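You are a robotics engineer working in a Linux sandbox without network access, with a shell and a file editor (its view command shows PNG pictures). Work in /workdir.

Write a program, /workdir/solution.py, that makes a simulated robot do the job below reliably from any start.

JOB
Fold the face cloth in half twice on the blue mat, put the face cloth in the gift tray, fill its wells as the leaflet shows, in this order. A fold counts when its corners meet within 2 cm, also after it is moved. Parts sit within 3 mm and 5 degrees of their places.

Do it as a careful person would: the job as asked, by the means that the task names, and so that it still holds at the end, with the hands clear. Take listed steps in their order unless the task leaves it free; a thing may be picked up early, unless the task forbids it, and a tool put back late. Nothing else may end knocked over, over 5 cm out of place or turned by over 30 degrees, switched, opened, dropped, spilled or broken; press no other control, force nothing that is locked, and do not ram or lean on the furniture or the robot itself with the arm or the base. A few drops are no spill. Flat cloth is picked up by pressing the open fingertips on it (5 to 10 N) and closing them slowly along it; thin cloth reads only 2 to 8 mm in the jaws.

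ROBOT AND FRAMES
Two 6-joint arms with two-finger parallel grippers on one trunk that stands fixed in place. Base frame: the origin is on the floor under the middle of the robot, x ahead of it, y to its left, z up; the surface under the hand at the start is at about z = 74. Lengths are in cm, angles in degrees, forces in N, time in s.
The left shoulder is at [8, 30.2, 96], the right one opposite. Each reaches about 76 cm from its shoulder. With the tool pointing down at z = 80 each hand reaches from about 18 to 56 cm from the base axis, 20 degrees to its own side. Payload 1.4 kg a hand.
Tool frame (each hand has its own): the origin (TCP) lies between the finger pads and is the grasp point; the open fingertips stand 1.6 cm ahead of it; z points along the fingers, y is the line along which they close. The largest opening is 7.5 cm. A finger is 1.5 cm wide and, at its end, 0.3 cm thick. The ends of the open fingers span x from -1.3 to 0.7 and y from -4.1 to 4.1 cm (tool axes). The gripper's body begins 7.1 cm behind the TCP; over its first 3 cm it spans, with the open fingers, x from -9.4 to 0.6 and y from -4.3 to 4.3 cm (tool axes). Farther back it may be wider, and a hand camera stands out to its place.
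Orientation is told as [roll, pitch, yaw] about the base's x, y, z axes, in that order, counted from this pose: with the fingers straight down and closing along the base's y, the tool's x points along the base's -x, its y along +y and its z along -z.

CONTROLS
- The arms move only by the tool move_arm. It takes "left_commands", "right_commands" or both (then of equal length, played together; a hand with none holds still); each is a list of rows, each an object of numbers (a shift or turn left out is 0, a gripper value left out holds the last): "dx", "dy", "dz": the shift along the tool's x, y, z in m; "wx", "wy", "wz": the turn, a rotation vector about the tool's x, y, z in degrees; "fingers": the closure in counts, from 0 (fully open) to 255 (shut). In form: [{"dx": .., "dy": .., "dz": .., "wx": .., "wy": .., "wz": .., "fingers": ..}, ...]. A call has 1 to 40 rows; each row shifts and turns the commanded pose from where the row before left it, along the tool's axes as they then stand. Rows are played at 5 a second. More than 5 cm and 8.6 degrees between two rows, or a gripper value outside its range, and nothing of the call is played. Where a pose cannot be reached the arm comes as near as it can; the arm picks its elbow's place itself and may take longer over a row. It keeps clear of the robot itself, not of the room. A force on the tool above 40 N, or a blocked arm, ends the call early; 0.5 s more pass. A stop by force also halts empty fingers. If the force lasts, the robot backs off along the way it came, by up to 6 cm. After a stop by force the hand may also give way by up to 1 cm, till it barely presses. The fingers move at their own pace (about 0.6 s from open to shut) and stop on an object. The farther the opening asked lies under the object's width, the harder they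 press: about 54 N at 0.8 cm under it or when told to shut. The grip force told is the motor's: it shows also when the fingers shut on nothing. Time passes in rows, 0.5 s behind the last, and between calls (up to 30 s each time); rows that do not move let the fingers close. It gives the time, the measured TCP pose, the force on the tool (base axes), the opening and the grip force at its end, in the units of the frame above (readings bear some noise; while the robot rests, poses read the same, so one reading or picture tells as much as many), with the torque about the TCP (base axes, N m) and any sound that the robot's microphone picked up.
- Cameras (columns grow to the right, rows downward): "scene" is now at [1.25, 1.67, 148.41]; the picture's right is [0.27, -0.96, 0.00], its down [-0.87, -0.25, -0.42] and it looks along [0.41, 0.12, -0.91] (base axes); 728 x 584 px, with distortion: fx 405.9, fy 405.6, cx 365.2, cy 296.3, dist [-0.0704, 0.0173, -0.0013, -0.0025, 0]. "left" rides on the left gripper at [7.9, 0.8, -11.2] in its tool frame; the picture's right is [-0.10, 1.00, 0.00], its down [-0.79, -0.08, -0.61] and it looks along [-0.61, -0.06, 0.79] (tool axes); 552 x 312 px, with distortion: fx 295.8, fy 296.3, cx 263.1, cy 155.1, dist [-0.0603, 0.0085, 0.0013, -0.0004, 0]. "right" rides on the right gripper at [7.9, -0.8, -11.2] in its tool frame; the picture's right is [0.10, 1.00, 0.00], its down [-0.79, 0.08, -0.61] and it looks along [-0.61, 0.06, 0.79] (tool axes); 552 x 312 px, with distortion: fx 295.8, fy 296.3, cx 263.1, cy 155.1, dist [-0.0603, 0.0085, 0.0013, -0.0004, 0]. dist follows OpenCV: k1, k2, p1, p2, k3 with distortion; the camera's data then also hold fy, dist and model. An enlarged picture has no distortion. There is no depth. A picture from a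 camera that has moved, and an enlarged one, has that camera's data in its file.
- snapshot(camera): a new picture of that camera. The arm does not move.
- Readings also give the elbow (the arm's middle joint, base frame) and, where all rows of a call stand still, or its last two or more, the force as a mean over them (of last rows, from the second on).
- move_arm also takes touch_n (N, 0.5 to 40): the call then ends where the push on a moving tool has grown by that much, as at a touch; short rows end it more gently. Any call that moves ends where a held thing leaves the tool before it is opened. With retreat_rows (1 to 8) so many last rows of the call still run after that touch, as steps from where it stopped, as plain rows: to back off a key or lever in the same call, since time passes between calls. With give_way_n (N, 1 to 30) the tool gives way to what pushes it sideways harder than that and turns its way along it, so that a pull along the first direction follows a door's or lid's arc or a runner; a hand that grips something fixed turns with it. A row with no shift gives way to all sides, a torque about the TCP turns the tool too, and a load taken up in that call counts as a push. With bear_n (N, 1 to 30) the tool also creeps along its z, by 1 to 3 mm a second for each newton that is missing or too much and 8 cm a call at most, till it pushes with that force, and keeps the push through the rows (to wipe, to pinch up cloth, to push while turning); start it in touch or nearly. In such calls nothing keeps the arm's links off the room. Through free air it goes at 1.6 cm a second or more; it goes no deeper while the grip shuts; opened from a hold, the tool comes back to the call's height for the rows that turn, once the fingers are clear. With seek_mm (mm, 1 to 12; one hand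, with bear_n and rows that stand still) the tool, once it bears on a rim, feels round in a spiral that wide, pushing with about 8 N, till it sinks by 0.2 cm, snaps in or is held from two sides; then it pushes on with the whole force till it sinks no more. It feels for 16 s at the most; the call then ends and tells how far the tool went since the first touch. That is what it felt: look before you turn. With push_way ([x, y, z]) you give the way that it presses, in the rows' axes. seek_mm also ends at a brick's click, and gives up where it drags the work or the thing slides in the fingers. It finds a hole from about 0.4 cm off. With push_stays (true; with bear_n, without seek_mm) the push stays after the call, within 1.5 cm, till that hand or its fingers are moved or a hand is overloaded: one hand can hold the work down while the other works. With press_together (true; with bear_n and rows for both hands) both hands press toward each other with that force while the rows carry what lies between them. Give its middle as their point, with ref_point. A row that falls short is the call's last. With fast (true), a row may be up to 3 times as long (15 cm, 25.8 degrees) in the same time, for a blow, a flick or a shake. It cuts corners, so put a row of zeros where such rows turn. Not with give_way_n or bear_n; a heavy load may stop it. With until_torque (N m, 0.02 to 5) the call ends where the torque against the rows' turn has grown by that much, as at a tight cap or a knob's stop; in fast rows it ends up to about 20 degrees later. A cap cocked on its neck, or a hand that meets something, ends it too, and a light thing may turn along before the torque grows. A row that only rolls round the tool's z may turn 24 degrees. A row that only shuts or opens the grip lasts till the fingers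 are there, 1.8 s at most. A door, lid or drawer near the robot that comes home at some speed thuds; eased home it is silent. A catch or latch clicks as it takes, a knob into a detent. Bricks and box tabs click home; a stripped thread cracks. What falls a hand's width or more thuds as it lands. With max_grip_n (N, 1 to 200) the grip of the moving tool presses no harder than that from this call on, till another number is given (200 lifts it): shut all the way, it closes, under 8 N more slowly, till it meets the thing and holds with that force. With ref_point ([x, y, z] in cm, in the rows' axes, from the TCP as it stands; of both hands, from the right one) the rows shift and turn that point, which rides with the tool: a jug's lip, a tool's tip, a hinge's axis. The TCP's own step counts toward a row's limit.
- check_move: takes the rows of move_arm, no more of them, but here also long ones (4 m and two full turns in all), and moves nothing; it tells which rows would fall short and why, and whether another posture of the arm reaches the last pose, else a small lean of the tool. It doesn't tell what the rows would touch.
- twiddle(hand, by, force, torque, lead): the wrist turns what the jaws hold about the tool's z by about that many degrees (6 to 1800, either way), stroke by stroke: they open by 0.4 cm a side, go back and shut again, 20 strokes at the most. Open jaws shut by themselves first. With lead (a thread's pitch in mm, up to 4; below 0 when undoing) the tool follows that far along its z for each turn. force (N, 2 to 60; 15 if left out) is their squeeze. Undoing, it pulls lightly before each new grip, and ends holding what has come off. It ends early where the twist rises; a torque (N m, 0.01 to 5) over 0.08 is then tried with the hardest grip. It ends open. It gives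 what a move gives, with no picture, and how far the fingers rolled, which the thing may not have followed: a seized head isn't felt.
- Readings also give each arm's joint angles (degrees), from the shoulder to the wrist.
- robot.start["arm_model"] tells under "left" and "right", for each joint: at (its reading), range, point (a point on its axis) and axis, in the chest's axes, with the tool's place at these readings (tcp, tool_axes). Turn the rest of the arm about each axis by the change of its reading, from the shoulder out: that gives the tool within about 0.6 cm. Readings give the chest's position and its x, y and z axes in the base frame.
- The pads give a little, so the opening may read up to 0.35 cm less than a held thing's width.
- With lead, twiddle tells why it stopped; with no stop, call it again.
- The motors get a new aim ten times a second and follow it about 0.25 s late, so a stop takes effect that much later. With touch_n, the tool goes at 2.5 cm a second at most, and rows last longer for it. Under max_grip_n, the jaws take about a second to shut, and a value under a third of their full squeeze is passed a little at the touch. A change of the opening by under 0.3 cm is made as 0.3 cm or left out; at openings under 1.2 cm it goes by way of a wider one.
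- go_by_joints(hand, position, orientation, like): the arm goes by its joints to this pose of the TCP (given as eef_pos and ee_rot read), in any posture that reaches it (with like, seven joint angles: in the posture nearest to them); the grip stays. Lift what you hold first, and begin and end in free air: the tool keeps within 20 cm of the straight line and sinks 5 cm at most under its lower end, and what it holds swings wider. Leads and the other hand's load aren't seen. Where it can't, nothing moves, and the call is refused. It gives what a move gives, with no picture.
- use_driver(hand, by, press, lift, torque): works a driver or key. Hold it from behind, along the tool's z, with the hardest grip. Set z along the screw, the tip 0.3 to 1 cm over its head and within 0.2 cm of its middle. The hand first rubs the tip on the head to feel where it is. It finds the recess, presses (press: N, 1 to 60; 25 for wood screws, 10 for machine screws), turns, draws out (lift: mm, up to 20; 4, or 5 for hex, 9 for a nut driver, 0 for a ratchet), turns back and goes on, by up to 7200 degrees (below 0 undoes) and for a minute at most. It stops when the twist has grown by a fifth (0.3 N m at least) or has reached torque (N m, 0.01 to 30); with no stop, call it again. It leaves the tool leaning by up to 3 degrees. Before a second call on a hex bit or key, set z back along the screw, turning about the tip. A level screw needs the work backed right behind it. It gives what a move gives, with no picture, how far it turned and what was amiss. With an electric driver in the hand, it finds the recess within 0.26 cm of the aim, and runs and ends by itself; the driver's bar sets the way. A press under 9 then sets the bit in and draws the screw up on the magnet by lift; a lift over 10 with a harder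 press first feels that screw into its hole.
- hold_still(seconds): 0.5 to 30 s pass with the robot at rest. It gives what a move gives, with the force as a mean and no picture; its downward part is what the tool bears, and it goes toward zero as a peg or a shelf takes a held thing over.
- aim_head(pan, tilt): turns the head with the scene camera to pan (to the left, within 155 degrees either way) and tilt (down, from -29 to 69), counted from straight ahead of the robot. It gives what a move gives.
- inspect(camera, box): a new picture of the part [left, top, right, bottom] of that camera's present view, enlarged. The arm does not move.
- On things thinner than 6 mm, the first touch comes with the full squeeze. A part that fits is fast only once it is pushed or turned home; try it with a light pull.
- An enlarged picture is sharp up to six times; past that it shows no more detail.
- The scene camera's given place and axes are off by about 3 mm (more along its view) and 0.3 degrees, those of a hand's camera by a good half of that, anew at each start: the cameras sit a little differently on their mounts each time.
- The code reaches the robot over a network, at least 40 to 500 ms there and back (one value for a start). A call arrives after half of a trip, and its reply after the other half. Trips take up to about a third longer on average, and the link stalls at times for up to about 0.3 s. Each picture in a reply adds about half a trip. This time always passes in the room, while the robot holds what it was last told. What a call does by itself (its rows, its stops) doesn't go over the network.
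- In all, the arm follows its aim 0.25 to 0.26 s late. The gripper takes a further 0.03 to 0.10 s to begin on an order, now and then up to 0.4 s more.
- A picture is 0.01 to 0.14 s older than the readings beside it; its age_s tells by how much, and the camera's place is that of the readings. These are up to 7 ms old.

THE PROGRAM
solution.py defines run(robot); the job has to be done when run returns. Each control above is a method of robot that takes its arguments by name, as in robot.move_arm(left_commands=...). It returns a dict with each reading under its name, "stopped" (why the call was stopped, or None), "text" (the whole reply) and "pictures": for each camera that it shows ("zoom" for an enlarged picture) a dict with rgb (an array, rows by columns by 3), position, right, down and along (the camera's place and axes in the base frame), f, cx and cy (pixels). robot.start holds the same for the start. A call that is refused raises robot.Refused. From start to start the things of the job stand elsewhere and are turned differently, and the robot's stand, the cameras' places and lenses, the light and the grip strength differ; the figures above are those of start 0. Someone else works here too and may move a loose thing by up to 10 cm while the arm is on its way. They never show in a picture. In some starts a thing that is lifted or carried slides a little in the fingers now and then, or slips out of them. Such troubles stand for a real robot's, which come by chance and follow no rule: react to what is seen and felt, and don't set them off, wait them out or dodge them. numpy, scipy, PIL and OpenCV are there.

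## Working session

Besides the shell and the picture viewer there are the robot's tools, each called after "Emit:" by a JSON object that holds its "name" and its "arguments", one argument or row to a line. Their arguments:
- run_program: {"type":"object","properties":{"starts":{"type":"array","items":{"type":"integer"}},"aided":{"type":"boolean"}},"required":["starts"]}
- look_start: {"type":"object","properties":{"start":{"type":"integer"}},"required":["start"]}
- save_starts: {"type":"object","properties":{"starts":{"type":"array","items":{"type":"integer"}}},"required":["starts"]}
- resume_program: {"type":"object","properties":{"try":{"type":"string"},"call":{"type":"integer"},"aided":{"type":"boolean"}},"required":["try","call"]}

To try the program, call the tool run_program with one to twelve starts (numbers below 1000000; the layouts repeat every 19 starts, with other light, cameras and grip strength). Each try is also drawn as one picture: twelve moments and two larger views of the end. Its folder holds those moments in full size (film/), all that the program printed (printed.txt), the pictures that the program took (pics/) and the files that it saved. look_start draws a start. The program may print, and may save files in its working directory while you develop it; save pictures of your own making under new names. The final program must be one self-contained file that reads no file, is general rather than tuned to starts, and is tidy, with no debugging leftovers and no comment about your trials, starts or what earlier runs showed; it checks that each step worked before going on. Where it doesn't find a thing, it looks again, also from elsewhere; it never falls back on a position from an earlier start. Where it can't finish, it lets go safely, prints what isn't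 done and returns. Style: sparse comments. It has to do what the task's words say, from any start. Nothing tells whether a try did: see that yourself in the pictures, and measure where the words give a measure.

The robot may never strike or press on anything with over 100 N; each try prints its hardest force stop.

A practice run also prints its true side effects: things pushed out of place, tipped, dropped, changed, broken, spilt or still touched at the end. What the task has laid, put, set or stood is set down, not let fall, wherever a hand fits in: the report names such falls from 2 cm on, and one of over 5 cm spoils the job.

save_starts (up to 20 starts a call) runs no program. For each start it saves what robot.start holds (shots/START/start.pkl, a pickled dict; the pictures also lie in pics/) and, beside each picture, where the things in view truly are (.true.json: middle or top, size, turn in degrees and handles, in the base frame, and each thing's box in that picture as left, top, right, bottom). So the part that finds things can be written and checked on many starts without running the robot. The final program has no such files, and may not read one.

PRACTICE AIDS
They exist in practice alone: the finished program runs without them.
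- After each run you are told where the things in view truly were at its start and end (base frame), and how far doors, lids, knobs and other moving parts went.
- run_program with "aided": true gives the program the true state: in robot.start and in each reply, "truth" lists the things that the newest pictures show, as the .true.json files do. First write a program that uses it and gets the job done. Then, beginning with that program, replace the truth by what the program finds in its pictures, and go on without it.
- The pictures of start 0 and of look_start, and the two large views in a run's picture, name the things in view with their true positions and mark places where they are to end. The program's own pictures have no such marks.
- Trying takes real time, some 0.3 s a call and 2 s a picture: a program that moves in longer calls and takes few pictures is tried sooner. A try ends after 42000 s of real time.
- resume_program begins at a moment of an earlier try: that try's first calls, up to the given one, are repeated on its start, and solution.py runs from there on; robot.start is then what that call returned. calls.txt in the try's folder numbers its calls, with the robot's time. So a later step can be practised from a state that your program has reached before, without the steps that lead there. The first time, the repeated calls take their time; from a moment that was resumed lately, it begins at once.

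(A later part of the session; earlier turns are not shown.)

```bash
cd /workdir && cat src/k_pack.py src/z_run.py
```

```text
PAD = np.array([-0.3, 0.0, 0.9])
YAWS = np.arange(0.0, 360.0, 15.0)


def turns_left(R):
    """By how many quarter turns a good with these axes is from standing upright."""
    return int(round(1 - R[2, 2]))


class Grip:
    """The fingers on a good that lies level with these axes; p and R are the good's pose in the tool's axes."""

    def __init__(self, good, axes, yaw, lean):
        self.good, self.yaw, self.lean = good, yaw, lean
        self.R = grip_axes(yaw, lean).T @ axes
        self.p = PAD - self.R[:, 2] * good.handle * (turns_left(axes) < 2)
        self.width = good.extent(self.R[1])
        self.opening = min(self.width + 1.8, 7.5)
        self.cost = abs(lean - 10) / 100 + self.width / 20

    @property
    def points(self):
        return self.good.corners @ self.R.T + self.p

    def tool(self, p, R):
        """The tool's pose when the good has this one."""
        R = R @ self.R.T
        return p - R @ self.p, R

    def leans(self):
        """The leans at which the good can be set down, each with its axes there at no yaw."""
        leans = [lean for lean in self.lean + np.array([0, -90, 90]) if abs(lean) < 65]
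        return [(lean, self.good.levelled(grip_axes(0, lean) @ self.R)) for lean in leans]


def grips_on(good, axes):
    upright = abs(axes[2, 2]) > 0.9
    yaws = YAWS if good.round and upright else heading(axes[:, 0 if upright else 2]) + 90 * np.arange(4)
    grips = [Grip(good, axes, yaw, lean) for yaw in yaws for lean in (range(-20, 41, 10) if upright else range(-45, 51, 5))]
    return [grip for grip in grips if grip.width < 6.8 and (good.name != 'brush' or abs(grip.R[1, 2]) < 0.5 or not upright)]


class Planner:
    """Chooses a good's next move: into its well, or to a spot on the mat from which it gets nearer to that."""
    ENOUGH = 0.25

    def __init__(self, worker, good, failed=()):
        self.worker, self.room, self.good, self.failed, self.known = worker, worker.room, good, failed, {}
        spots = at(grid(np.arange(max(26, worker.mat_front + 6), 49, 3.0), np.arange(-12, 46, 3.0)), MAT_Z)
        gaps = self.room.gap(spots[:, None], but=[good.name], far=9.0)
        costs = dist(spots[:, :2], (34, 8)) / 40 - gaps / 6
        chosen = np.argsort(costs)[:36]
        chosen = chosen[gaps[chosen] > min(5.5, gaps.max() - 0.5)]
        self.spots, self.costs = spots[chosen], (costs[chosen] - costs.min()) / 2

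    def ease(self, hand, p, R, opening, back):
        return np.minimum(*(self.room.ease(hand, q, R, opening, [self.good.name]) for q in (p, p + back))).clip(max=1.0)

    def at_pick(self, hand, grips, found):
        p, R = map(np.array, zip(*(grip.tool(found.p, found.R) for grip in grips)))
        ease = np.zeros(len(grips))
        for opening in {grip.opening for grip in grips}:
            some = np.array([grip.opening == opening for grip in grips])
            ease[some] = self.ease(hand, p[some] + UP * 0.2, R[some], opening, -Packer.HOVER * R[some, :, 2])
        return ease - abs(R[:, 2, 1]) / 2

    def on_mat(self, hand, grip, lean, axes):
        """For each spot and yaw of the tool, how well the good is set down or picked up there."""
        height = self.good.extent(axes[2]) / 2 - (grip_axes(0, lean) @ grip.p)[2]
        key = hand, lean, round(height, 1)
            p, R = np.repeat(self.spots + UP * height, len(YAWS), 0), np.tile(grip_axes(YAWS, lean), (len(self.spots), 1, 1))
            self.known[key] = self.ease(hand, p + UP * 0.2, R, 7.0, -Packer.HOVER * R[..., 2]).reshape(-1, len(YAWS))

    def at_well(self, hand, grip):
        """How well the good goes into its well in this grip, and its best axes there."""
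        seat, axes = seated(self.good, self.worker.tray), grip.leans()[0][1]
        yaws = YAWS if self.good.round else heading(seat.R[:, 0]) - heading(axes[:, 0]) + np.array([0, 180])
        key = hand, grip.lean, grip.width, self.good.round or round(yaws[0]) % 360
            p, R = grip.tool(seat.p, turn(UP, yaws) @ axes)
            ease = np.minimum(self.ease(hand, p + UP * 0.7, R, grip.width + 0.8, 3.5 * UP) + 0.3, hand.margin(p, R) / 8)
            self.known[key] = ease.clip(max=1.0) + np.minimum(hand.margin(p, R), 40) / 400 - 0.1
        return self.known[key].max(), turn(UP, yaws[self.known[key].argmax()]) @ axes

    def onward(self, axes):
        """For each spot and each turn of the good there, how well its next step forward can be done."""
        key = tuple((axes[:, 2] if self.good.round else axes.ravel()).round().astype(int))
            best = np.full((len(self.spots), len(YAWS)), -1.0)
            for hand, grip in product(self.worker.hands, grips_on(self.good, axes)):
                goals = [self.on_mat(hand, grip, *down).max() for down in grip.leans() if turns_left(down[1]) < turns_left(axes)]
                goal = self.at_well(hand, grip)[0] if turns_left(axes) == 0 else max(goals, default=0)
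                if goal > 0:
                    here = np.roll(self.on_mat(hand, grip, grip.lean, axes), -round(grip.yaw / 15), 1)
                    best = np.maximum(best, np.minimum(here, goal) - grip.cost / 2)
            self.known[key] = best

    def moves(self, hand, grip, pick, direct):
        """Where the good can go in this grip: value, fit, hand, grip, place and axes; no place means its well."""
        turns = turns_left(grip.leans()[0][1])
        if direct and turns == 0:
            ease, axes = self.at_well(hand, grip)
            fit = min(pick, ease)
            yield fit + 0.1 * (pick + ease) + 3 * (fit > 2 * self.ENOUGH) - grip.cost, fit, hand, grip, None, axes
        for lean, axes in grip.leans():
            if turns_left(axes) <= turns:
                fit = np.minimum(pick, self.on_mat(hand, grip, lean, axes))
                value = fit + np.minimum(self.onward(axes), 0.8) - self.costs[:, None] - abs(wrap(YAWS - grip.yaw)) / 900 - grip.cost - 1
                value += (fit > self.ENOUGH) * (turns - turns_left(axes)) * 1.5
                i, j = np.unravel_index(value.argmax(), value.shape)
                yield value[i, j], fit[i, j], hand, grip, self.spots[i] + UP * self.good.extent(axes[2]) / 2, turn(UP, YAWS[j]) @ axes

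    def choose(self, moves):
        def worth(move):
            value, _, hand, grip = move[:4]
            return value - 0.3 * sum(hand is h and grip.width == g.width and abs(grip.lean - g.lean) <= 10 for h, g in self.failed)
        moves = [move for move in moves if move[1] > 0.05]
        if not moves:
            raise Mishap('the %s is out of reach' % self.good.name)
        self.best = max(moves, key=worth)
        return self.best[2:]

    def plan(self, found):
        level = self.good.levelled(found.R)
        grips, flat = grips_on(self.good, level), tilt_of(found.R @ level.T) < 6
        return self.choose(move for hand in self.worker.hands for grip, pick in zip(grips, self.at_pick(hand, grips, found))
                           if pick > 0 for move in self.moves(hand, grip, pick, flat))


class Packer:
    """Takes the goods to their wells."""
    HOVER = 6.0
    ASIDE = {'left': (15, 30, 88.5), 'right': (-25, 30, 88.5)}
    DEPTH = Tray.FOAM - Tray.FLOOR
    FEELERS = ((0, 0), (0.3, 180), (0.3, 0), (0.25, 90), (0.25, -90))

    def __init__(self, worker):
        self.worker, self.room, self.failed = worker, worker.room, []

    def pick(self, hand, grip, found):
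        w = self.worker
        p, R = grip.tool(found.p, found.R)
        w.jaws([hand], grip.opening)
        w.travel(hand, p - R[:, 2] * self.HOVER, R)
        seen = found
        for back, reach, blurs in ((3.5, 0.5, COARSE), (1.8, 0.2, ())):
            view, before = w.snap(hand), seen
            sight = Sight(view, w.mat, found.p, w.fingers_in(view, hand))
            seen = free_fit(sight, before, np.eye(3), np.array([reach, reach, 0.05, 1, 1, 2]), blurs + FINE)
            self.note('pick', hand, view, seen, before)
            if seen.score < 0.5 or dist(seen.p, before.p) > 3 * reach:
                raise Mishap('the %s is not where it was' % found.good.name)
            p = grip.tool(seen.p, found.R)[0]
            w.go(hand, p - R[:, 2] * back, R, step=2)
            w.settle([hand], 0.15, 1)
        w.go(hand, p, step=1)
        w.settle([hand], 0.15, 2)
        w.jaws([hand], 0, max_grip_n=30 if found.good.round else 48)
        if abs(hand.opening + 0.1 - grip.width) > 0.5:
            raise Mishap('the fingers did not close on the %s' % found.good.name)
        grip.p = grip.p + hand.R.T @ (p - hand.p) * [1, 0, 1]
        hand.load = grip
        w.lose(found.good, p)

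    def note(self, *a):
        pass

    def feel(self, hand, view):
        """Finds how the good sits in the fingers."""
        w, grip = self.worker, hand.load
        held = Found(grip.good, hand.p + hand.R @ grip.p, hand.R @ grip.R)
        sight = Sight(view, w.mat, held.p, w.fingers_in(view, hand))
        seen = free_fit(sight, held, hand.R, np.array([0.15, 0.08, 0.25, 0.2, 0.4, 0.3]), FINE)
        self.note('feel', hand, view, seen, held)
        grip.p, grip.R = hand.R.T @ (seen.p - hand.p), hand.R.T @ seen.R
        return seen

    def bear(self, hand, force, rows, **options):
        self.worker.stay(hand, rows, bear_n=force, push_way=(hand.R.T @ -UP).tolist(), **options)

    def release(self, hand, spare):
        w, width = self.worker, hand.load.width
        w.jaws([hand], min(width + spare, 7.5))
        hand.load = None
        hand.resync()
        w.go(hand, hand.p - unit(hand.R[:, 2] - UP) * self.HOVER, step=2)

    def set_down(self, hand, p, R):
        w, grip = self.worker, hand.load
        w.travel(hand, *grip.tool(p + UP * 1.5, R))
        self.feel(hand, w.snap(hand))
        w.go(hand, *grip.tool(p + UP * 0.4, R), step=1)
        w.settle([hand], 0.2, 1)
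        self.bear(hand, 4, 6)
        found = Found(grip.good, at(hand.p + hand.R @ grip.p, p[2]), R)
        self.release(hand, 1.8)
        w.place(found)

    def sight_well(self, hand, R):
        """Brings the good over its well; gives the tool's pose with the good seated, as the hand's camera sees both."""
        w, grip = self.worker, hand.load
        seat, drift = seated(grip.good, w.tray).p, np.zeros(6)
        w.travel(hand, *grip.tool(seat + UP * (self.DEPTH + 2.8), R))
        for prior, height in (((0.6, 0.4), 1.4), ((0.25, 0.15), 0.6)):
            view = w.snap(hand)
            held = self.feel(hand, view)
            hidden = cover(view.shifted(drift), w.others(grip.good) + w.cloth_solid(w.tray), 4)
            hidden |= w.fingers_in(view, hand) | cover(view, [held.solid()], 2)
            placed = place_camera(view.shifted(drift), w.tray, hidden, prior)
            if placed is None:
                raise Mishap('the tray is not where it was')
            drift = drift + placed[0]
            back = from_rotvec(-drift[:3])
            goal = Found(grip.good, view.pos + back @ (seat - view.pos - drift[3:]), back @ R)
            self.note('well', hand, view, goal, held)
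            p, axes = grip.tool(goal.p, goal.R)
            self.lower(hand, p + UP * (self.DEPTH + height), axes)
        return p, axes

    def lower(self, hand, p, R):
        """The joints' friction acts alike only on the way down, so each correction comes from above."""
        hand.resync()
        self.worker.move({hand: [(p + UP * 0.7, R), (p, R)]}, step=0.5)
        if dist(hand.p, p) > 1.5:
            raise Mishap('the well is out of reach')

    def try_well(self, hand, p, R):
        """Lets the good down at this pose of the tool; whether it went in."""
        for _ in range(4):
            if dist(hand.p[:2], p[:2]) < 0.08 and hand.p[2] > p[2] + self.DEPTH + 0.2:
                break
            self.lower(hand, p + UP * (self.DEPTH + 0.6), R)
        self.bear(hand, 5, 8)
        return hand.p[2] < p[2] + 0.6 * self.DEPTH

    def insert(self, hand, R):
        w, good = self.worker, hand.load.good
        p, R = self.sight_well(hand, R)
        ahead = heading(-R[:, 0])
        if not any(self.try_well(hand, p + way(ahead + angle) * shift, R) for shift, angle in self.FEELERS):
            raise Mishap('the %s did not go into its well' % good.name)
        self.release(hand, 0.8)

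    def check_seated(self, good):
        """Looks whether the good stands in its well; if not, it counts as loose again."""
        w, seat = self.worker, seated(good, self.worker.tray)
        nearer = [solid for solid in w.others(good) if dist(solid.mean(0), w.view.pos) < dist(seat.p, w.view.pos)]
        sight = w.sight(w.zoom(w.view, seat.solid(), 12), seat.p, nearer + w.cloth_solid(w.tray), MAT_Z + Tray.FOAM)
        inside = free_fit(sight, seat, seat.R, np.array([0.1, 0.1, 0.03, 0.5, 0.5, 1.5]), FINE)
        amiss = free_fit(sight, seat, seat.R, np.array([0.5, 0.5, 0.5, 8, 8, 8]), COARSE + FINE)
        self.note('seat', None, sight.view, inside, amiss)
        w.packed = [other for other in w.packed if other is not good]
        if inside.score < max(0.7, amiss.score - 0.15):
            w.lose(good, seat.p)
            raise Mishap('the %s does not sit in its well' % good.name)
        w.packed.append(good)
        w.place(seat)

    def onward(self, hand, direct):
        planner = Planner(self.worker, hand.load.good)
        return planner.choose(planner.moves(hand, hand.load, 1.0, direct))[2:]

    def deliver(self, hand, p, R):
        w, grip = self.worker, hand.load
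        if p is not None:
            self.set_down(hand, p, R)
            return w.park(hand)
        self.failed.append((hand, grip))
        self.insert(hand, R)
        w.park(hand)
        w.find_tray()
        self.check_seated(grip.good)

    def step(self, good):
        """Makes the good's next move. One that did not go in is set down for a new grip, unless the tray was moved."""
        w = self.worker
        for hand in w.hands:
            if hand.load:
                return self.deliver(hand, *self.onward(hand, w.tray_moved()))
        w.survey()
        if good.name not in w.found:
            raise Mishap('the %s is not to be seen' % good.name)
        found = w.close_look(w.found[good.name])
        if dist(found.p, seated(good, w.tray).p) < 0.4 and tilt_of(found.R) < 8:
            return w.packed.append(good)
        try:
            hand, grip, p, R = Planner(w, good, self.failed).plan(found)
            self.failed.append((hand, grip))
            self.pick(hand, grip, found)
            self.failed.pop()
        except Mishap:
            w.doubt(found)
            raise
        self.deliver(hand, p, R)

    def back_off(self):
        """Gets the hands out of the way after a mishap; a good that is still held goes aside, out of the tray's sight line."""
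        w = self.worker
        for hand in w.hands:
            hand.resync()
            if hand.load and hand.opening > hand.load.width - 0.6:
                w.go(hand, hand.p + UP * 3)
                w.travel(hand, *hand.kin.pose(np.r_[self.ASIDE[hand.name], hand.kin.polar(hand.p, hand.R)[3:]]))
            elif not w.parked(hand):
                if hand.load:
                    w.lose(hand.load.good, hand.p)
                hand.load = None
                w.jaws([hand], min(7.5, hand.opening + 1.5), may_stop=True)
                w.go(hand, hand.p - unit(hand.R[:, 2] - UP) * self.HOVER, step=2, may_stop=True)
                w.park(hand)

    def pack(self, good):
        self.failed = []
        persist(lambda: self.step(good), self.back_off, lambda: good in self.worker.packed, 14)

    def fill_wells(self):
        """Packs the goods in order, and looks at them all once more at the end."""
        w = self.worker
        for _ in range(3):
            for good in w.goods:
                if good not in w.packed:
                    self.pack(good)
            for good in w.goods[:-1]:
                with suppress(Mishap):
                    self.check_seated(good)
            if len(w.packed) == len(w.goods):
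                return
        raise Mishap('the goods do not stay in their wells')

    def put_away(self):
        """Sets a good that is still held down on the mat."""
        for hand in self.worker.hands:
            if hand.load:
                self.set_down(hand, *self.onward(hand, False))


def run(robot):
    worker = Worker(robot)
    folder, packer = Folder(worker), Packer(worker)
    try:
        worker.get_ready()
        folder.fold_and_pack()
        packer.fill_wells()
        print('The cloth is folded and in the tray, and the wells are filled.')
    except (Mishap, robot.Refused) as mishap:
        left = ['first fold', 'second fold', 'cloth into the tray'][folder.done:]
        left += ['%s into its well' % good.name for good in worker.goods if good not in worker.packed]
        print('Stopped, as %s. Not done: %s.' % (mishap, ', '.join(left)))
        for tidy in (packer.put_away, packer.back_off):
            with suppress(Mishap, robot.Refused):
                tidy()
```

```bash
cd /workdir && cat src/i_worker.py src/g_clothsee.py
```

```text
class Worker(Body):
    """The robot at the table: what it has seen there, and its ways between the things."""
    PARKED = {'left': (102, 33, 99, 0, 0, 0), 'right': (-35, 24, 98, 0, 0, 0)}
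    GAZES = ((24, 58), (50, 62), (-8, 62))

    def __init__(self, robot):
        super().__init__(robot)
        self.room = Room()
        self.gaze = self.view = self.mat = self.mat_front = self.mat_area = self.back = None
        self.tray = self.board = self.ground = None
        self.goods, self.found, self.packed, self.cloth_packed = make_goods(), {}, [], False
        self.doubts, self.trail = [], 52

    def raised(self, hand, pose, z):
        """That pose, lifted to at least z and drawn in as far as the arm needs for it."""
        polar = hand.kin.polar(*pose)
        if polar[2] >= z:
            return pose
        x = grid(np.arange(0, 12, 1.5), np.arange(0, 31, 10))
        x = x[np.argsort(x[:, 0] + x[:, 1] / 5)]
        polar[2] = z
        p, R = hand.kin.pose(polar - x[:, :1] * [0, 1, 0, 0, 0, 0] - x[:, 1:] * [0, 0, 0, 0, 0, 1])
        best = np.minimum(hand.margin(p, R), 2.5).argmax()
        return p[best], R[best]

    def route(self, hand, p, R):
        """The way up, and the way round and down to this pose, as low as it can be."""
        hand.resync()
        load, enough, bulges = (None, 1.5, (0,)) if hand.load is None else (hand.load.points, 1.1, (0, 5, -5, 10, -10, 15, -15))
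        for z, bulge in product(np.arange(MAT_Z + 3, MAT_Z + 27, 1.5 if load is None else 0.8), bulges):
            start, goal = self.raised(hand, hand.aim, z), self.raised(hand, (p, R), z)
            poses = hand.kin.arc(start, goal, 48, bulge)
            if bulge and hand.margin(*poses)[4:-4].min() < 3:
                continue
            gaps = self.room.clearance(hand, *poses, hand.opening, (), load)
            if gaps.min() > enough or gaps.min() > min(gaps[0], gaps[-1]) - 0.2 and z > MAT_Z + 12:
                break
        else:
            bulge = 0
        count = 1 + int(max(dist(start[0], goal[0]) / 6 + abs(bulge) / 2, np.linalg.norm(to_rotvec(start[1].T @ goal[1])) / 22,
                            abs(hand.kin.polar(*start)[3] - hand.kin.polar(*goal)[3]) / 22))
        onward = list(zip(*hand.kin.arc(start, goal, count, bulge))) + [(p, R)] * int(goal[0][2] > p[2] + 0.01)
        return [start] * (start is not hand.aim), onward

    def travel(self, hand, p, R):
        up, onward = self.route(hand, p, R)
        if up:
            self.move({hand: up})
            self.settle([hand], 0.4, 1)
        self.move({hand: onward}, step=4.3 if hand.load is None else 3.1)

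    def parked(self, hand):
        return dist(hand.p, hand.kin.pose(self.PARKED[hand.name])[0]) < 3

    def park(self, *hands):
        paths = {hand: sum(self.route(hand, *hand.kin.pose(self.PARKED[hand.name])), [])
                 for hand in hands or self.hands if not self.parked(hand)}
        if paths:
            length = max(map(len, paths.values()))
            self.move({hand: path + path[-1:] * (length - len(path)) for hand, path in paths.items()})

    def turn_head(self, gaze):
        if gaze != self.gaze:
            self.robot.aim_head(pan=gaze[0], tilt=gaze[1])
            self.gaze, self.view = gaze, self.snap()

    def find_mat(self):
        self.turn_head(self.GAZES[0])
        self.mat = mat_colour(self.view, cover(self.view, [at(rectangle((18, 35), (42, 20)), MAT_Z)]))
        blue = colour_shares(self.view, self.mat)['mat']
        strip = grid(np.arange(20.5, 40, 0.25), np.arange(-5, 45, 1.0), [MAT_Z]).reshape(-1, 50, 3)
        rows = sample(blue, self.view.project(strip)).mean(1)
        self.mat_front = strip[np.argmax(rows > 0.6 * rows.max()), 0, 0]
        patches = ndi.label(ndi.binary_opening(blue > 0.5, iterations=2))[0]
        largest = patches == 1 + np.bincount(patches.ravel(), minlength=2)[1:].argmax()
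        self.mat_area = outline_round(self.view.on_level(np.argwhere(largest)[::7, ::-1], MAT_Z))

    def spot_wooden(self, kind, known, hiding=()):
        """The tray or the board, where it was known to be or elsewhere in view; None if it is not made out."""
        for thing, enough in [(copy.copy(known), 0.6)] * (known is not None) + [(None, 0.5)]:
            if thing is None:
                view = self.snap()
                thing = search_wooden(view, kind, self.robot_in(view) | cover(view, hiding), known)
            view = self.zoom(self.view, thing.box(), 10)
            hidden = self.robot_in(view) | cover(view, list(hiding) + (self.contents(thing) if kind is Tray else []))
            if fit_wooden(view, thing, (10, 6, 4, 3, 2), hidden) > enough:
                return thing

    def find_wooden(self, kind, known):
        for gaze in self.GAZES:
            self.turn_head(gaze)
            thing = self.spot_wooden(kind, known)
            if thing:
                break
        self.turn_head(self.GAZES[0])
        if not thing:
            raise Mishap('the %s is not to be seen' % kind.__name__.lower())
        return thing

    def find_tray(self):
        self.note_tray(self.find_wooden(Tray, self.tray))

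    def tray_moved(self, hiding=()):
        """Looks, as far as the arms and these solids let it be seen, whether the tray is still in its place."""
        tray = self.spot_wooden(Tray, self.tray, hiding)
        if tray and dist(tray.box(), self.tray.box()).max() > 0.7:
            self.hold_still(2)
            self.note_tray(self.spot_wooden(Tray, tray, hiding) or tray)
            return True
        return False

    def note_tray(self, tray):
        self.tray = tray
        self.room.put('tray', tray.solids())
        self.room.put('cloth', self.cloth_solid(tray))
        for good in self.packed:
            self.place(seated(good, tray))
        self.back = max(59.0, tray.box()[:, 0].max() + 2)
        self.room.put('leaflet', [at(rectangle((15, 45), (self.back + 15 + step / 3, 10)), MAT_Z + step + 6) for step in range(0, 25, 6)])

    def cloth_solid(self, tray):
        return [tray.world(grid((-14.7, 1.7), (-8.2, 8.2), (0.5, 4.0)))] * self.cloth_packed

    def contents(self, tray):
        return self.cloth_solid(tray) + [seated(good, tray).solid() for good in self.packed]

    def place(self, found):
        self.found[found.good.name] = found
        self.room.put(found.good.name, [found.solid()])

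    def lose(self, good, near):
        """Forgets where a good is; the search for it begins near there."""
        self.found.pop(good.name, None)
        self.room.put(good.name, [])
        self.trail = near[1]

    def doubt(self, found):
        self.doubts.append(found)
        self.lose(found.good, found.p)

    def others(self, good):
        return [found.solid() for found in self.found.values() if found.good is not good]

    def sight(self, view, near, hiding=(), floor=0.0):
        return Sight(view, self.mat, near, self.robot_in(view) | cover(view, hiding), floor)

    def follow_goods(self):
        """Fits the loose goods anew where they were, and forgets those that have gone."""
        known = [found for found in self.found.values() if found.good not in self.packed]
        if known:
            points = np.vstack([found.solid() for found in known])
            sight = self.sight(self.zoom(self.view, points, 12), points.mean(0))
        for before in known:
            found = refit(sight, before, self.ground, (0.3, 0.3, 3, 3, 3), (0.2, 0.15, 0.1, 0.08, 0.08))
            self.place(found)
            if found.score < max(0.7, 0.8 * before.score):
                self.lose(found.good, found.p)

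    def search(self, goods, area, hiding=()):
        """The likeliest poses of these goods in that part of the table."""
        view = self.zoom(self.view, [at(area, MAT_Z), at(area, MAT_Z + 6)])
        sight = self.sight(view, at(area.mean(0), MAT_Z), self.others(None) + list(hiding))
        return [found for found in (seek_good(sight, good, self.ground, area) for good in goods) if found]

    def seek_goods(self):
        """Searches the mat, part by part, and then the tray for the goods whose places are not known."""
        def lost():
            return [good for good in self.goods if good.name not in self.found]
        strips = [(self.trail, 0.0)] + [(y, 0.1) for y in (52, 14, -22) if abs(y - self.trail) > 8]
        parts = [(rectangle((23, 26), (37, y)), [self.tray.box()], odds) for y, odds in strips] + [(self.tray.box()[:4, :2], [], 0.2)]
        options = []
        for gaze, (area, hiding, odds) in product(self.GAZES, parts):
            if not lost():
                break
            self.turn_head(gaze)
            for found in self.search(lost(), area, hiding):
                doubts = sum(doubt.good is found.good and dist(doubt.p, found.p) < 2.5 for doubt in self.doubts)
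                options.append((found.score - odds - 0.12 * doubts, found))
            enough = 1.03 if hiding else 0.8 if gaze != self.GAZES[-1] else 0.5
            for worth, found in sorted(options, key=lambda option: -option[0]):
                if worth > enough and found.good in lost():
                    self.place(found)
        self.turn_head(self.GAZES[0])

    def close_look(self, found):
        """The good's pose from an enlarged picture, whichever way up it lies."""
        sight, good = self.sight(self.zoom(self.view, found.solid(), 12), found.p), found.good
        other = seek_good(sight, good, self.ground, circle(4, found.p[:2]))
        fits = [refit(sight, one, self.ground, (0.2, 0.2, 3, 6, 6), FINE) for one in (found, other) if one]
        self.place(fits[-1] if fits[-1].score > fits[0].score + 0.04 else fits[0])
        return self.found[good.name]

    def survey(self):
        self.find_tray()
        self.board = self.find_wooden(Board, self.board)
        self.room.put('board', [self.board.box()])
        self.ground = Ground(self.board, self.tray, self.cloth_packed)
        self.follow_goods()
        self.seek_goods()

    def fingers_in(self, view, hand):
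        return cover(view, [solid @ hand.R.T + hand.p for solid in finger_solids(hand.opening)], 4)

    def robot_in(self, view):
        """A mask of the arms and their stand in a picture of the scene camera."""
        cube, solids = grid((-1, 1), (-1, 1), (-1, 1)), [STAND]
        for hand in self.hands:
            joints = hand.kin.chain(hand.p, hand.R)[1][1:5]
            solids += [np.vstack([a + 4.5 * cube, b + 4.5 * cube]) for a, b in zip(joints, joints[1:])]
            parts = finger_solids(hand.opening) + [CAMERA + 2 * cube, hand.kin.wrist + UP * 3 + 4.5 * cube]
            parts += [] if hand.load is None else [hand.load.points]
            solids += [part @ hand.R.T + hand.p for part in parts]
        return cover(view, solids, 2)

    def view_tray(self, hand):
        """Looks at the tray with the wrist turned three ways, and more if a look fails."""
        x = grid(np.arange(-180, 180, 15), np.arange(-10, 41, 10), (-20, 0, 20), (22, 26, 30, 34), (2, 8))
        R = grip_axes(*x[:, :3].T)
        gaze = R @ unit([-0.55, 0, 0.84])
        p = self.tray.world(x[:, 4:] * [1, 0, 0]) - gaze * x[:, 3:4] - R @ CAMERA
        fit = np.nonzero((p[:, 2] > MAT_Z + 9) & (self.room.ease(hand, p, R, 7.5) > 1.9))[0]
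        roll = hand.kin.chain(p[fit], R[fit])[0][:, 5]
        cost = x[fit, 3] / 8 + 3 * gaze[fit, 2] + abs(x[fit, 2]) / 60 - x[fit, 4] / 12
        for tried, wanted in enumerate((-70, 0, 70, 35, -35)):
            if len(hand.looks) >= 3 or tried - len(hand.looks) > 1 or not len(fit):
                break
            best = fit[np.argmin(cost + abs(roll - wanted) / 20)]
            self.travel(hand, p[best], R[best])
            view = self.snap(hand)
            placed = place_camera(view, self.tray, self.fingers_in(view, hand), (6.0, 2.0) if len(hand.looks) < 2 else (2.0, 0.7))
            if placed:
                hand.learn(view.shifted(placed[0]), placed[1])
        self.park(hand)

    def calibrate(self, hand):
        """Learns an arm's errors; looks taken while the tray was moved are thrown away."""
        for _ in range(3):
            before = self.tray.box()
            self.view_tray(hand)
            self.find_tray()
            if dist(before, self.tray.box()).max() < 0.4 and len(hand.looks) > 1:
                return
            hand.forget()
        raise Mishap('the %s camera does not make out the tray' % hand.name)

    def get_ready(self):
        self.park()
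        self.find_mat()
        self.survey()
        for hand in self.hands:
            self.calibrate(hand)


CLOTH_SIDE = 27.6
CLOTH_TOP = MAT_Z + 0.6


def cloth_and_mat(view, mat):
    """For each pixel, how likely it shows cloth, and the mat; in deep shade the two differ by hue alone."""
    shares = colour_shares(view, mat)
    rgb = cv2.GaussianBlur(view.rgb, (0, 0), 1.2) + 4.0
    warmth = np.log(rgb[..., 0] / rgb[..., 1] * mat[1] / mat[0])
    shade = rgb[..., 1] < 0.75 * exposed_like(view, mat)[1]
    cloth = shares['cream'] + shares['purple'] + shares['white'] + 0.5 * shares['wood']
    return np.maximum(cloth, shade & (warmth > 0.16)), np.maximum(shares['mat'], shade & (warmth < 0.07))


def cloth_mask(view, mat, area, on_wood):
    """The largest patch of cloth within that area of the picture."""
    cloth = sum(map(colour_shares(view, mat).get, ('cream', 'purple', 'white'))) if on_wood else cloth_and_mat(view, mat)[0]
    mask = ndi.binary_opening((cloth > 0.4) & (area > 0)).astype(np.uint8)
    slit = cv2.getStructuringElement(cv2.MORPH_ELLIPSE, (1 + 2 * int(0.7 * view.f[0] / (view.pos[2] - MAT_Z)),) * 2)
    patches, count = ndi.label(cv2.morphologyEx(mask, cv2.MORPH_CLOSE, slit))
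    if not count:
        return np.zeros_like(area)
    best = 1 + ndi.sum(cloth, patches, np.arange(1, count + 1)).argmax()
    return ndi.binary_fill_holes(patches == best).astype(np.uint8)


def outline_of(view, mask, levels=(CLOTH_TOP,), gap=0.2):
    """The outline, anticlockwise and evenly spaced, of a slab that fills the mask on each of these levels."""
    rows, cols = np.nonzero(mask[::4, ::4])
    if len(rows) < 20:
        return np.zeros((0, 2))
    seen = view.on_level(4 * np.c_[cols, rows], levels[0])[:, :2]
    cell, low = 0.08, seen.min(0) - 2
    x, y = np.meshgrid(*(np.arange(a, min(b, a + 60), cell) for a, b in zip(low, seen.max(0) + 2)))
    plan = np.min([sample(mask * 255, view.project(at(np.dstack([x, y]), z))) for z in levels], 0)
    contours = cv2.findContours((plan > 127).astype(np.uint8), cv2.RETR_EXTERNAL, cv2.CHAIN_APPROX_NONE)[0]
    if not contours or max(map(len, contours)) < 60:
        return np.zeros((0, 2))
    points = ndi.gaussian_filter1d(low + cell * max(contours, key=len)[:, 0], 1, axis=0, mode='wrap')
    if cv2.contourArea(points.astype(np.float32), True) < 0:
        points = points[::-1]
    run = np.r_[0, np.cumsum(np.linalg.norm(np.diff(points, axis=0), axis=1))]
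    return np.stack([np.interp(np.arange(0, run[-1], gap), run, c) for c in points.T], -1)


def edge_offsets(view, cloth, mat, ends, out, z, span=3.0):
    """How far out from the line between these ends the cloth meets the mat, at each end; None where too little shows."""
    runs, steps = np.linspace(0.03, 0.97, 48), np.arange(-span, span, 0.05)
    px = view.project(at(ends[0] + runs[:, None, None] * (ends[1] - ends[0]) + steps[:, None] * out[:2], z))
    inside, outside = (ndi.uniform_filter1d(sample(share.astype(np.float32), px), 12, axis=1) for share in (cloth, mat))
    score = np.minimum(inside[:, :-16], outside[:, 16:]) + 0.2 * (inside[:, :-16] - inside[:, 16:] - abs(inside[:, 8:-8] - 0.5))
    seen = score.max(1) > 0.65
    runs, offsets = runs[seen], steps[8:-8][score.argmax(1)][seen]
    if len(runs) < 12 or np.ptp(runs) < 0.4:
        return None
    return least_squares(lambda x: x[0] + (x[1] - x[0]) * runs - offsets, [np.median(offsets)] * 2, loss='cauchy', f_scale=0.15).x


def fit_line(points):
    """A point on the best line, its direction (as the points run), and the points' scatter."""
    mean = points.mean(0)
    _, s, vt = np.linalg.svd(points - mean, full_matrices=False)
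    return mean, vt[0] * np.sign(vt[0] @ (points[-1] - points[0])), s[1] / np.sqrt(len(points))


def crossing(one, other):
    return one[0] + one[1] * np.linalg.lstsq(np.c_[one[1], -other[1]], other[0] - one[0], rcond=None)[0][0]


class Corner:
    """A corner of an outline: its place, the headings of its two sides, and how far it is from a crisp right angle."""

    def __init__(self, outline, i, reach=17):
        ring = np.roll(outline, -i, 0)
        ahead, behind = fit_line(ring[2:reach]), fit_line(ring[-2:-reach:-1])
        self.p, self.run = crossing(ahead, behind), 0.2 * i
        self.ahead, self.behind = heading(ahead[1]), heading(behind[1])
        self.angle = (self.behind - self.ahead) % 360
        self.blunt = np.linalg.norm(ring[np.arange(-4, 5)] - self.p, axis=1).min()
        self.flaw = abs(self.angle - 88) / 30 + self.blunt / 0.3 + (ahead[2] + behind[2]) / 0.15


def corners_of(outline):
    if len(outline) < 60:
        return []
    before, after = outline - np.roll(outline, 8, 0), np.roll(outline, -8, 0) - outline
    bend = np.degrees(np.arctan2(before[:, 0] * after[:, 1] - before[:, 1] * after[:, 0], (before * after).sum(1)))
    peaks = np.nonzero((bend > 45) & (bend == ndi.maximum_filter1d(bend, 13, mode='wrap')))[0]
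    return sorted((Corner(outline, i) for i in peaks), key=lambda c: c.flaw)


def corner_pairs(outline):
    """The right and the left corner of each edge that faces away from the robot, the crispest first."""
    corners = [corner for corner in corners_of(outline) if corner.flaw < 2.2]
    pairs = [(a, b) for a, b in product(corners, corners)
             if a.flaw + b.flaw < 3.3 and 23 < (b.run - a.run) % (0.2 * len(outline)) < 33 and a.p[1] < b.p[1]]
    return sorted(pairs, key=lambda pair: pair[0].flaw + pair[1].flaw)[:3]


def quad_of(outline, ahead):
    """The near right, far right, far left and near left corners of a nearly square-cornered outline, or None."""
    if len(outline) < 100:
        return None
    ahead += wrap(cv2.minAreaRect(outline.astype(np.float32))[2] - ahead, 90)
    sides = []
    for out in ahead + np.array([-90, 0, 90, 180]):
        depth, across = outline @ way(out)[:2], outline @ way(out + 90)[:2]
        middle = abs(across - (across.max() + across.min()) / 2) < 0.38 * np.ptp(across)
        side = middle & (depth > (depth.max() + depth.min()) / 2)
        if side.sum() < 10:
            return None
        sides.append(fit_line(outline[side]))
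    if max(side[2] for side in sides) > 0.8:
        return None
    return np.array([crossing(sides[k - 1], sides[k]) for k in range(4)])
```

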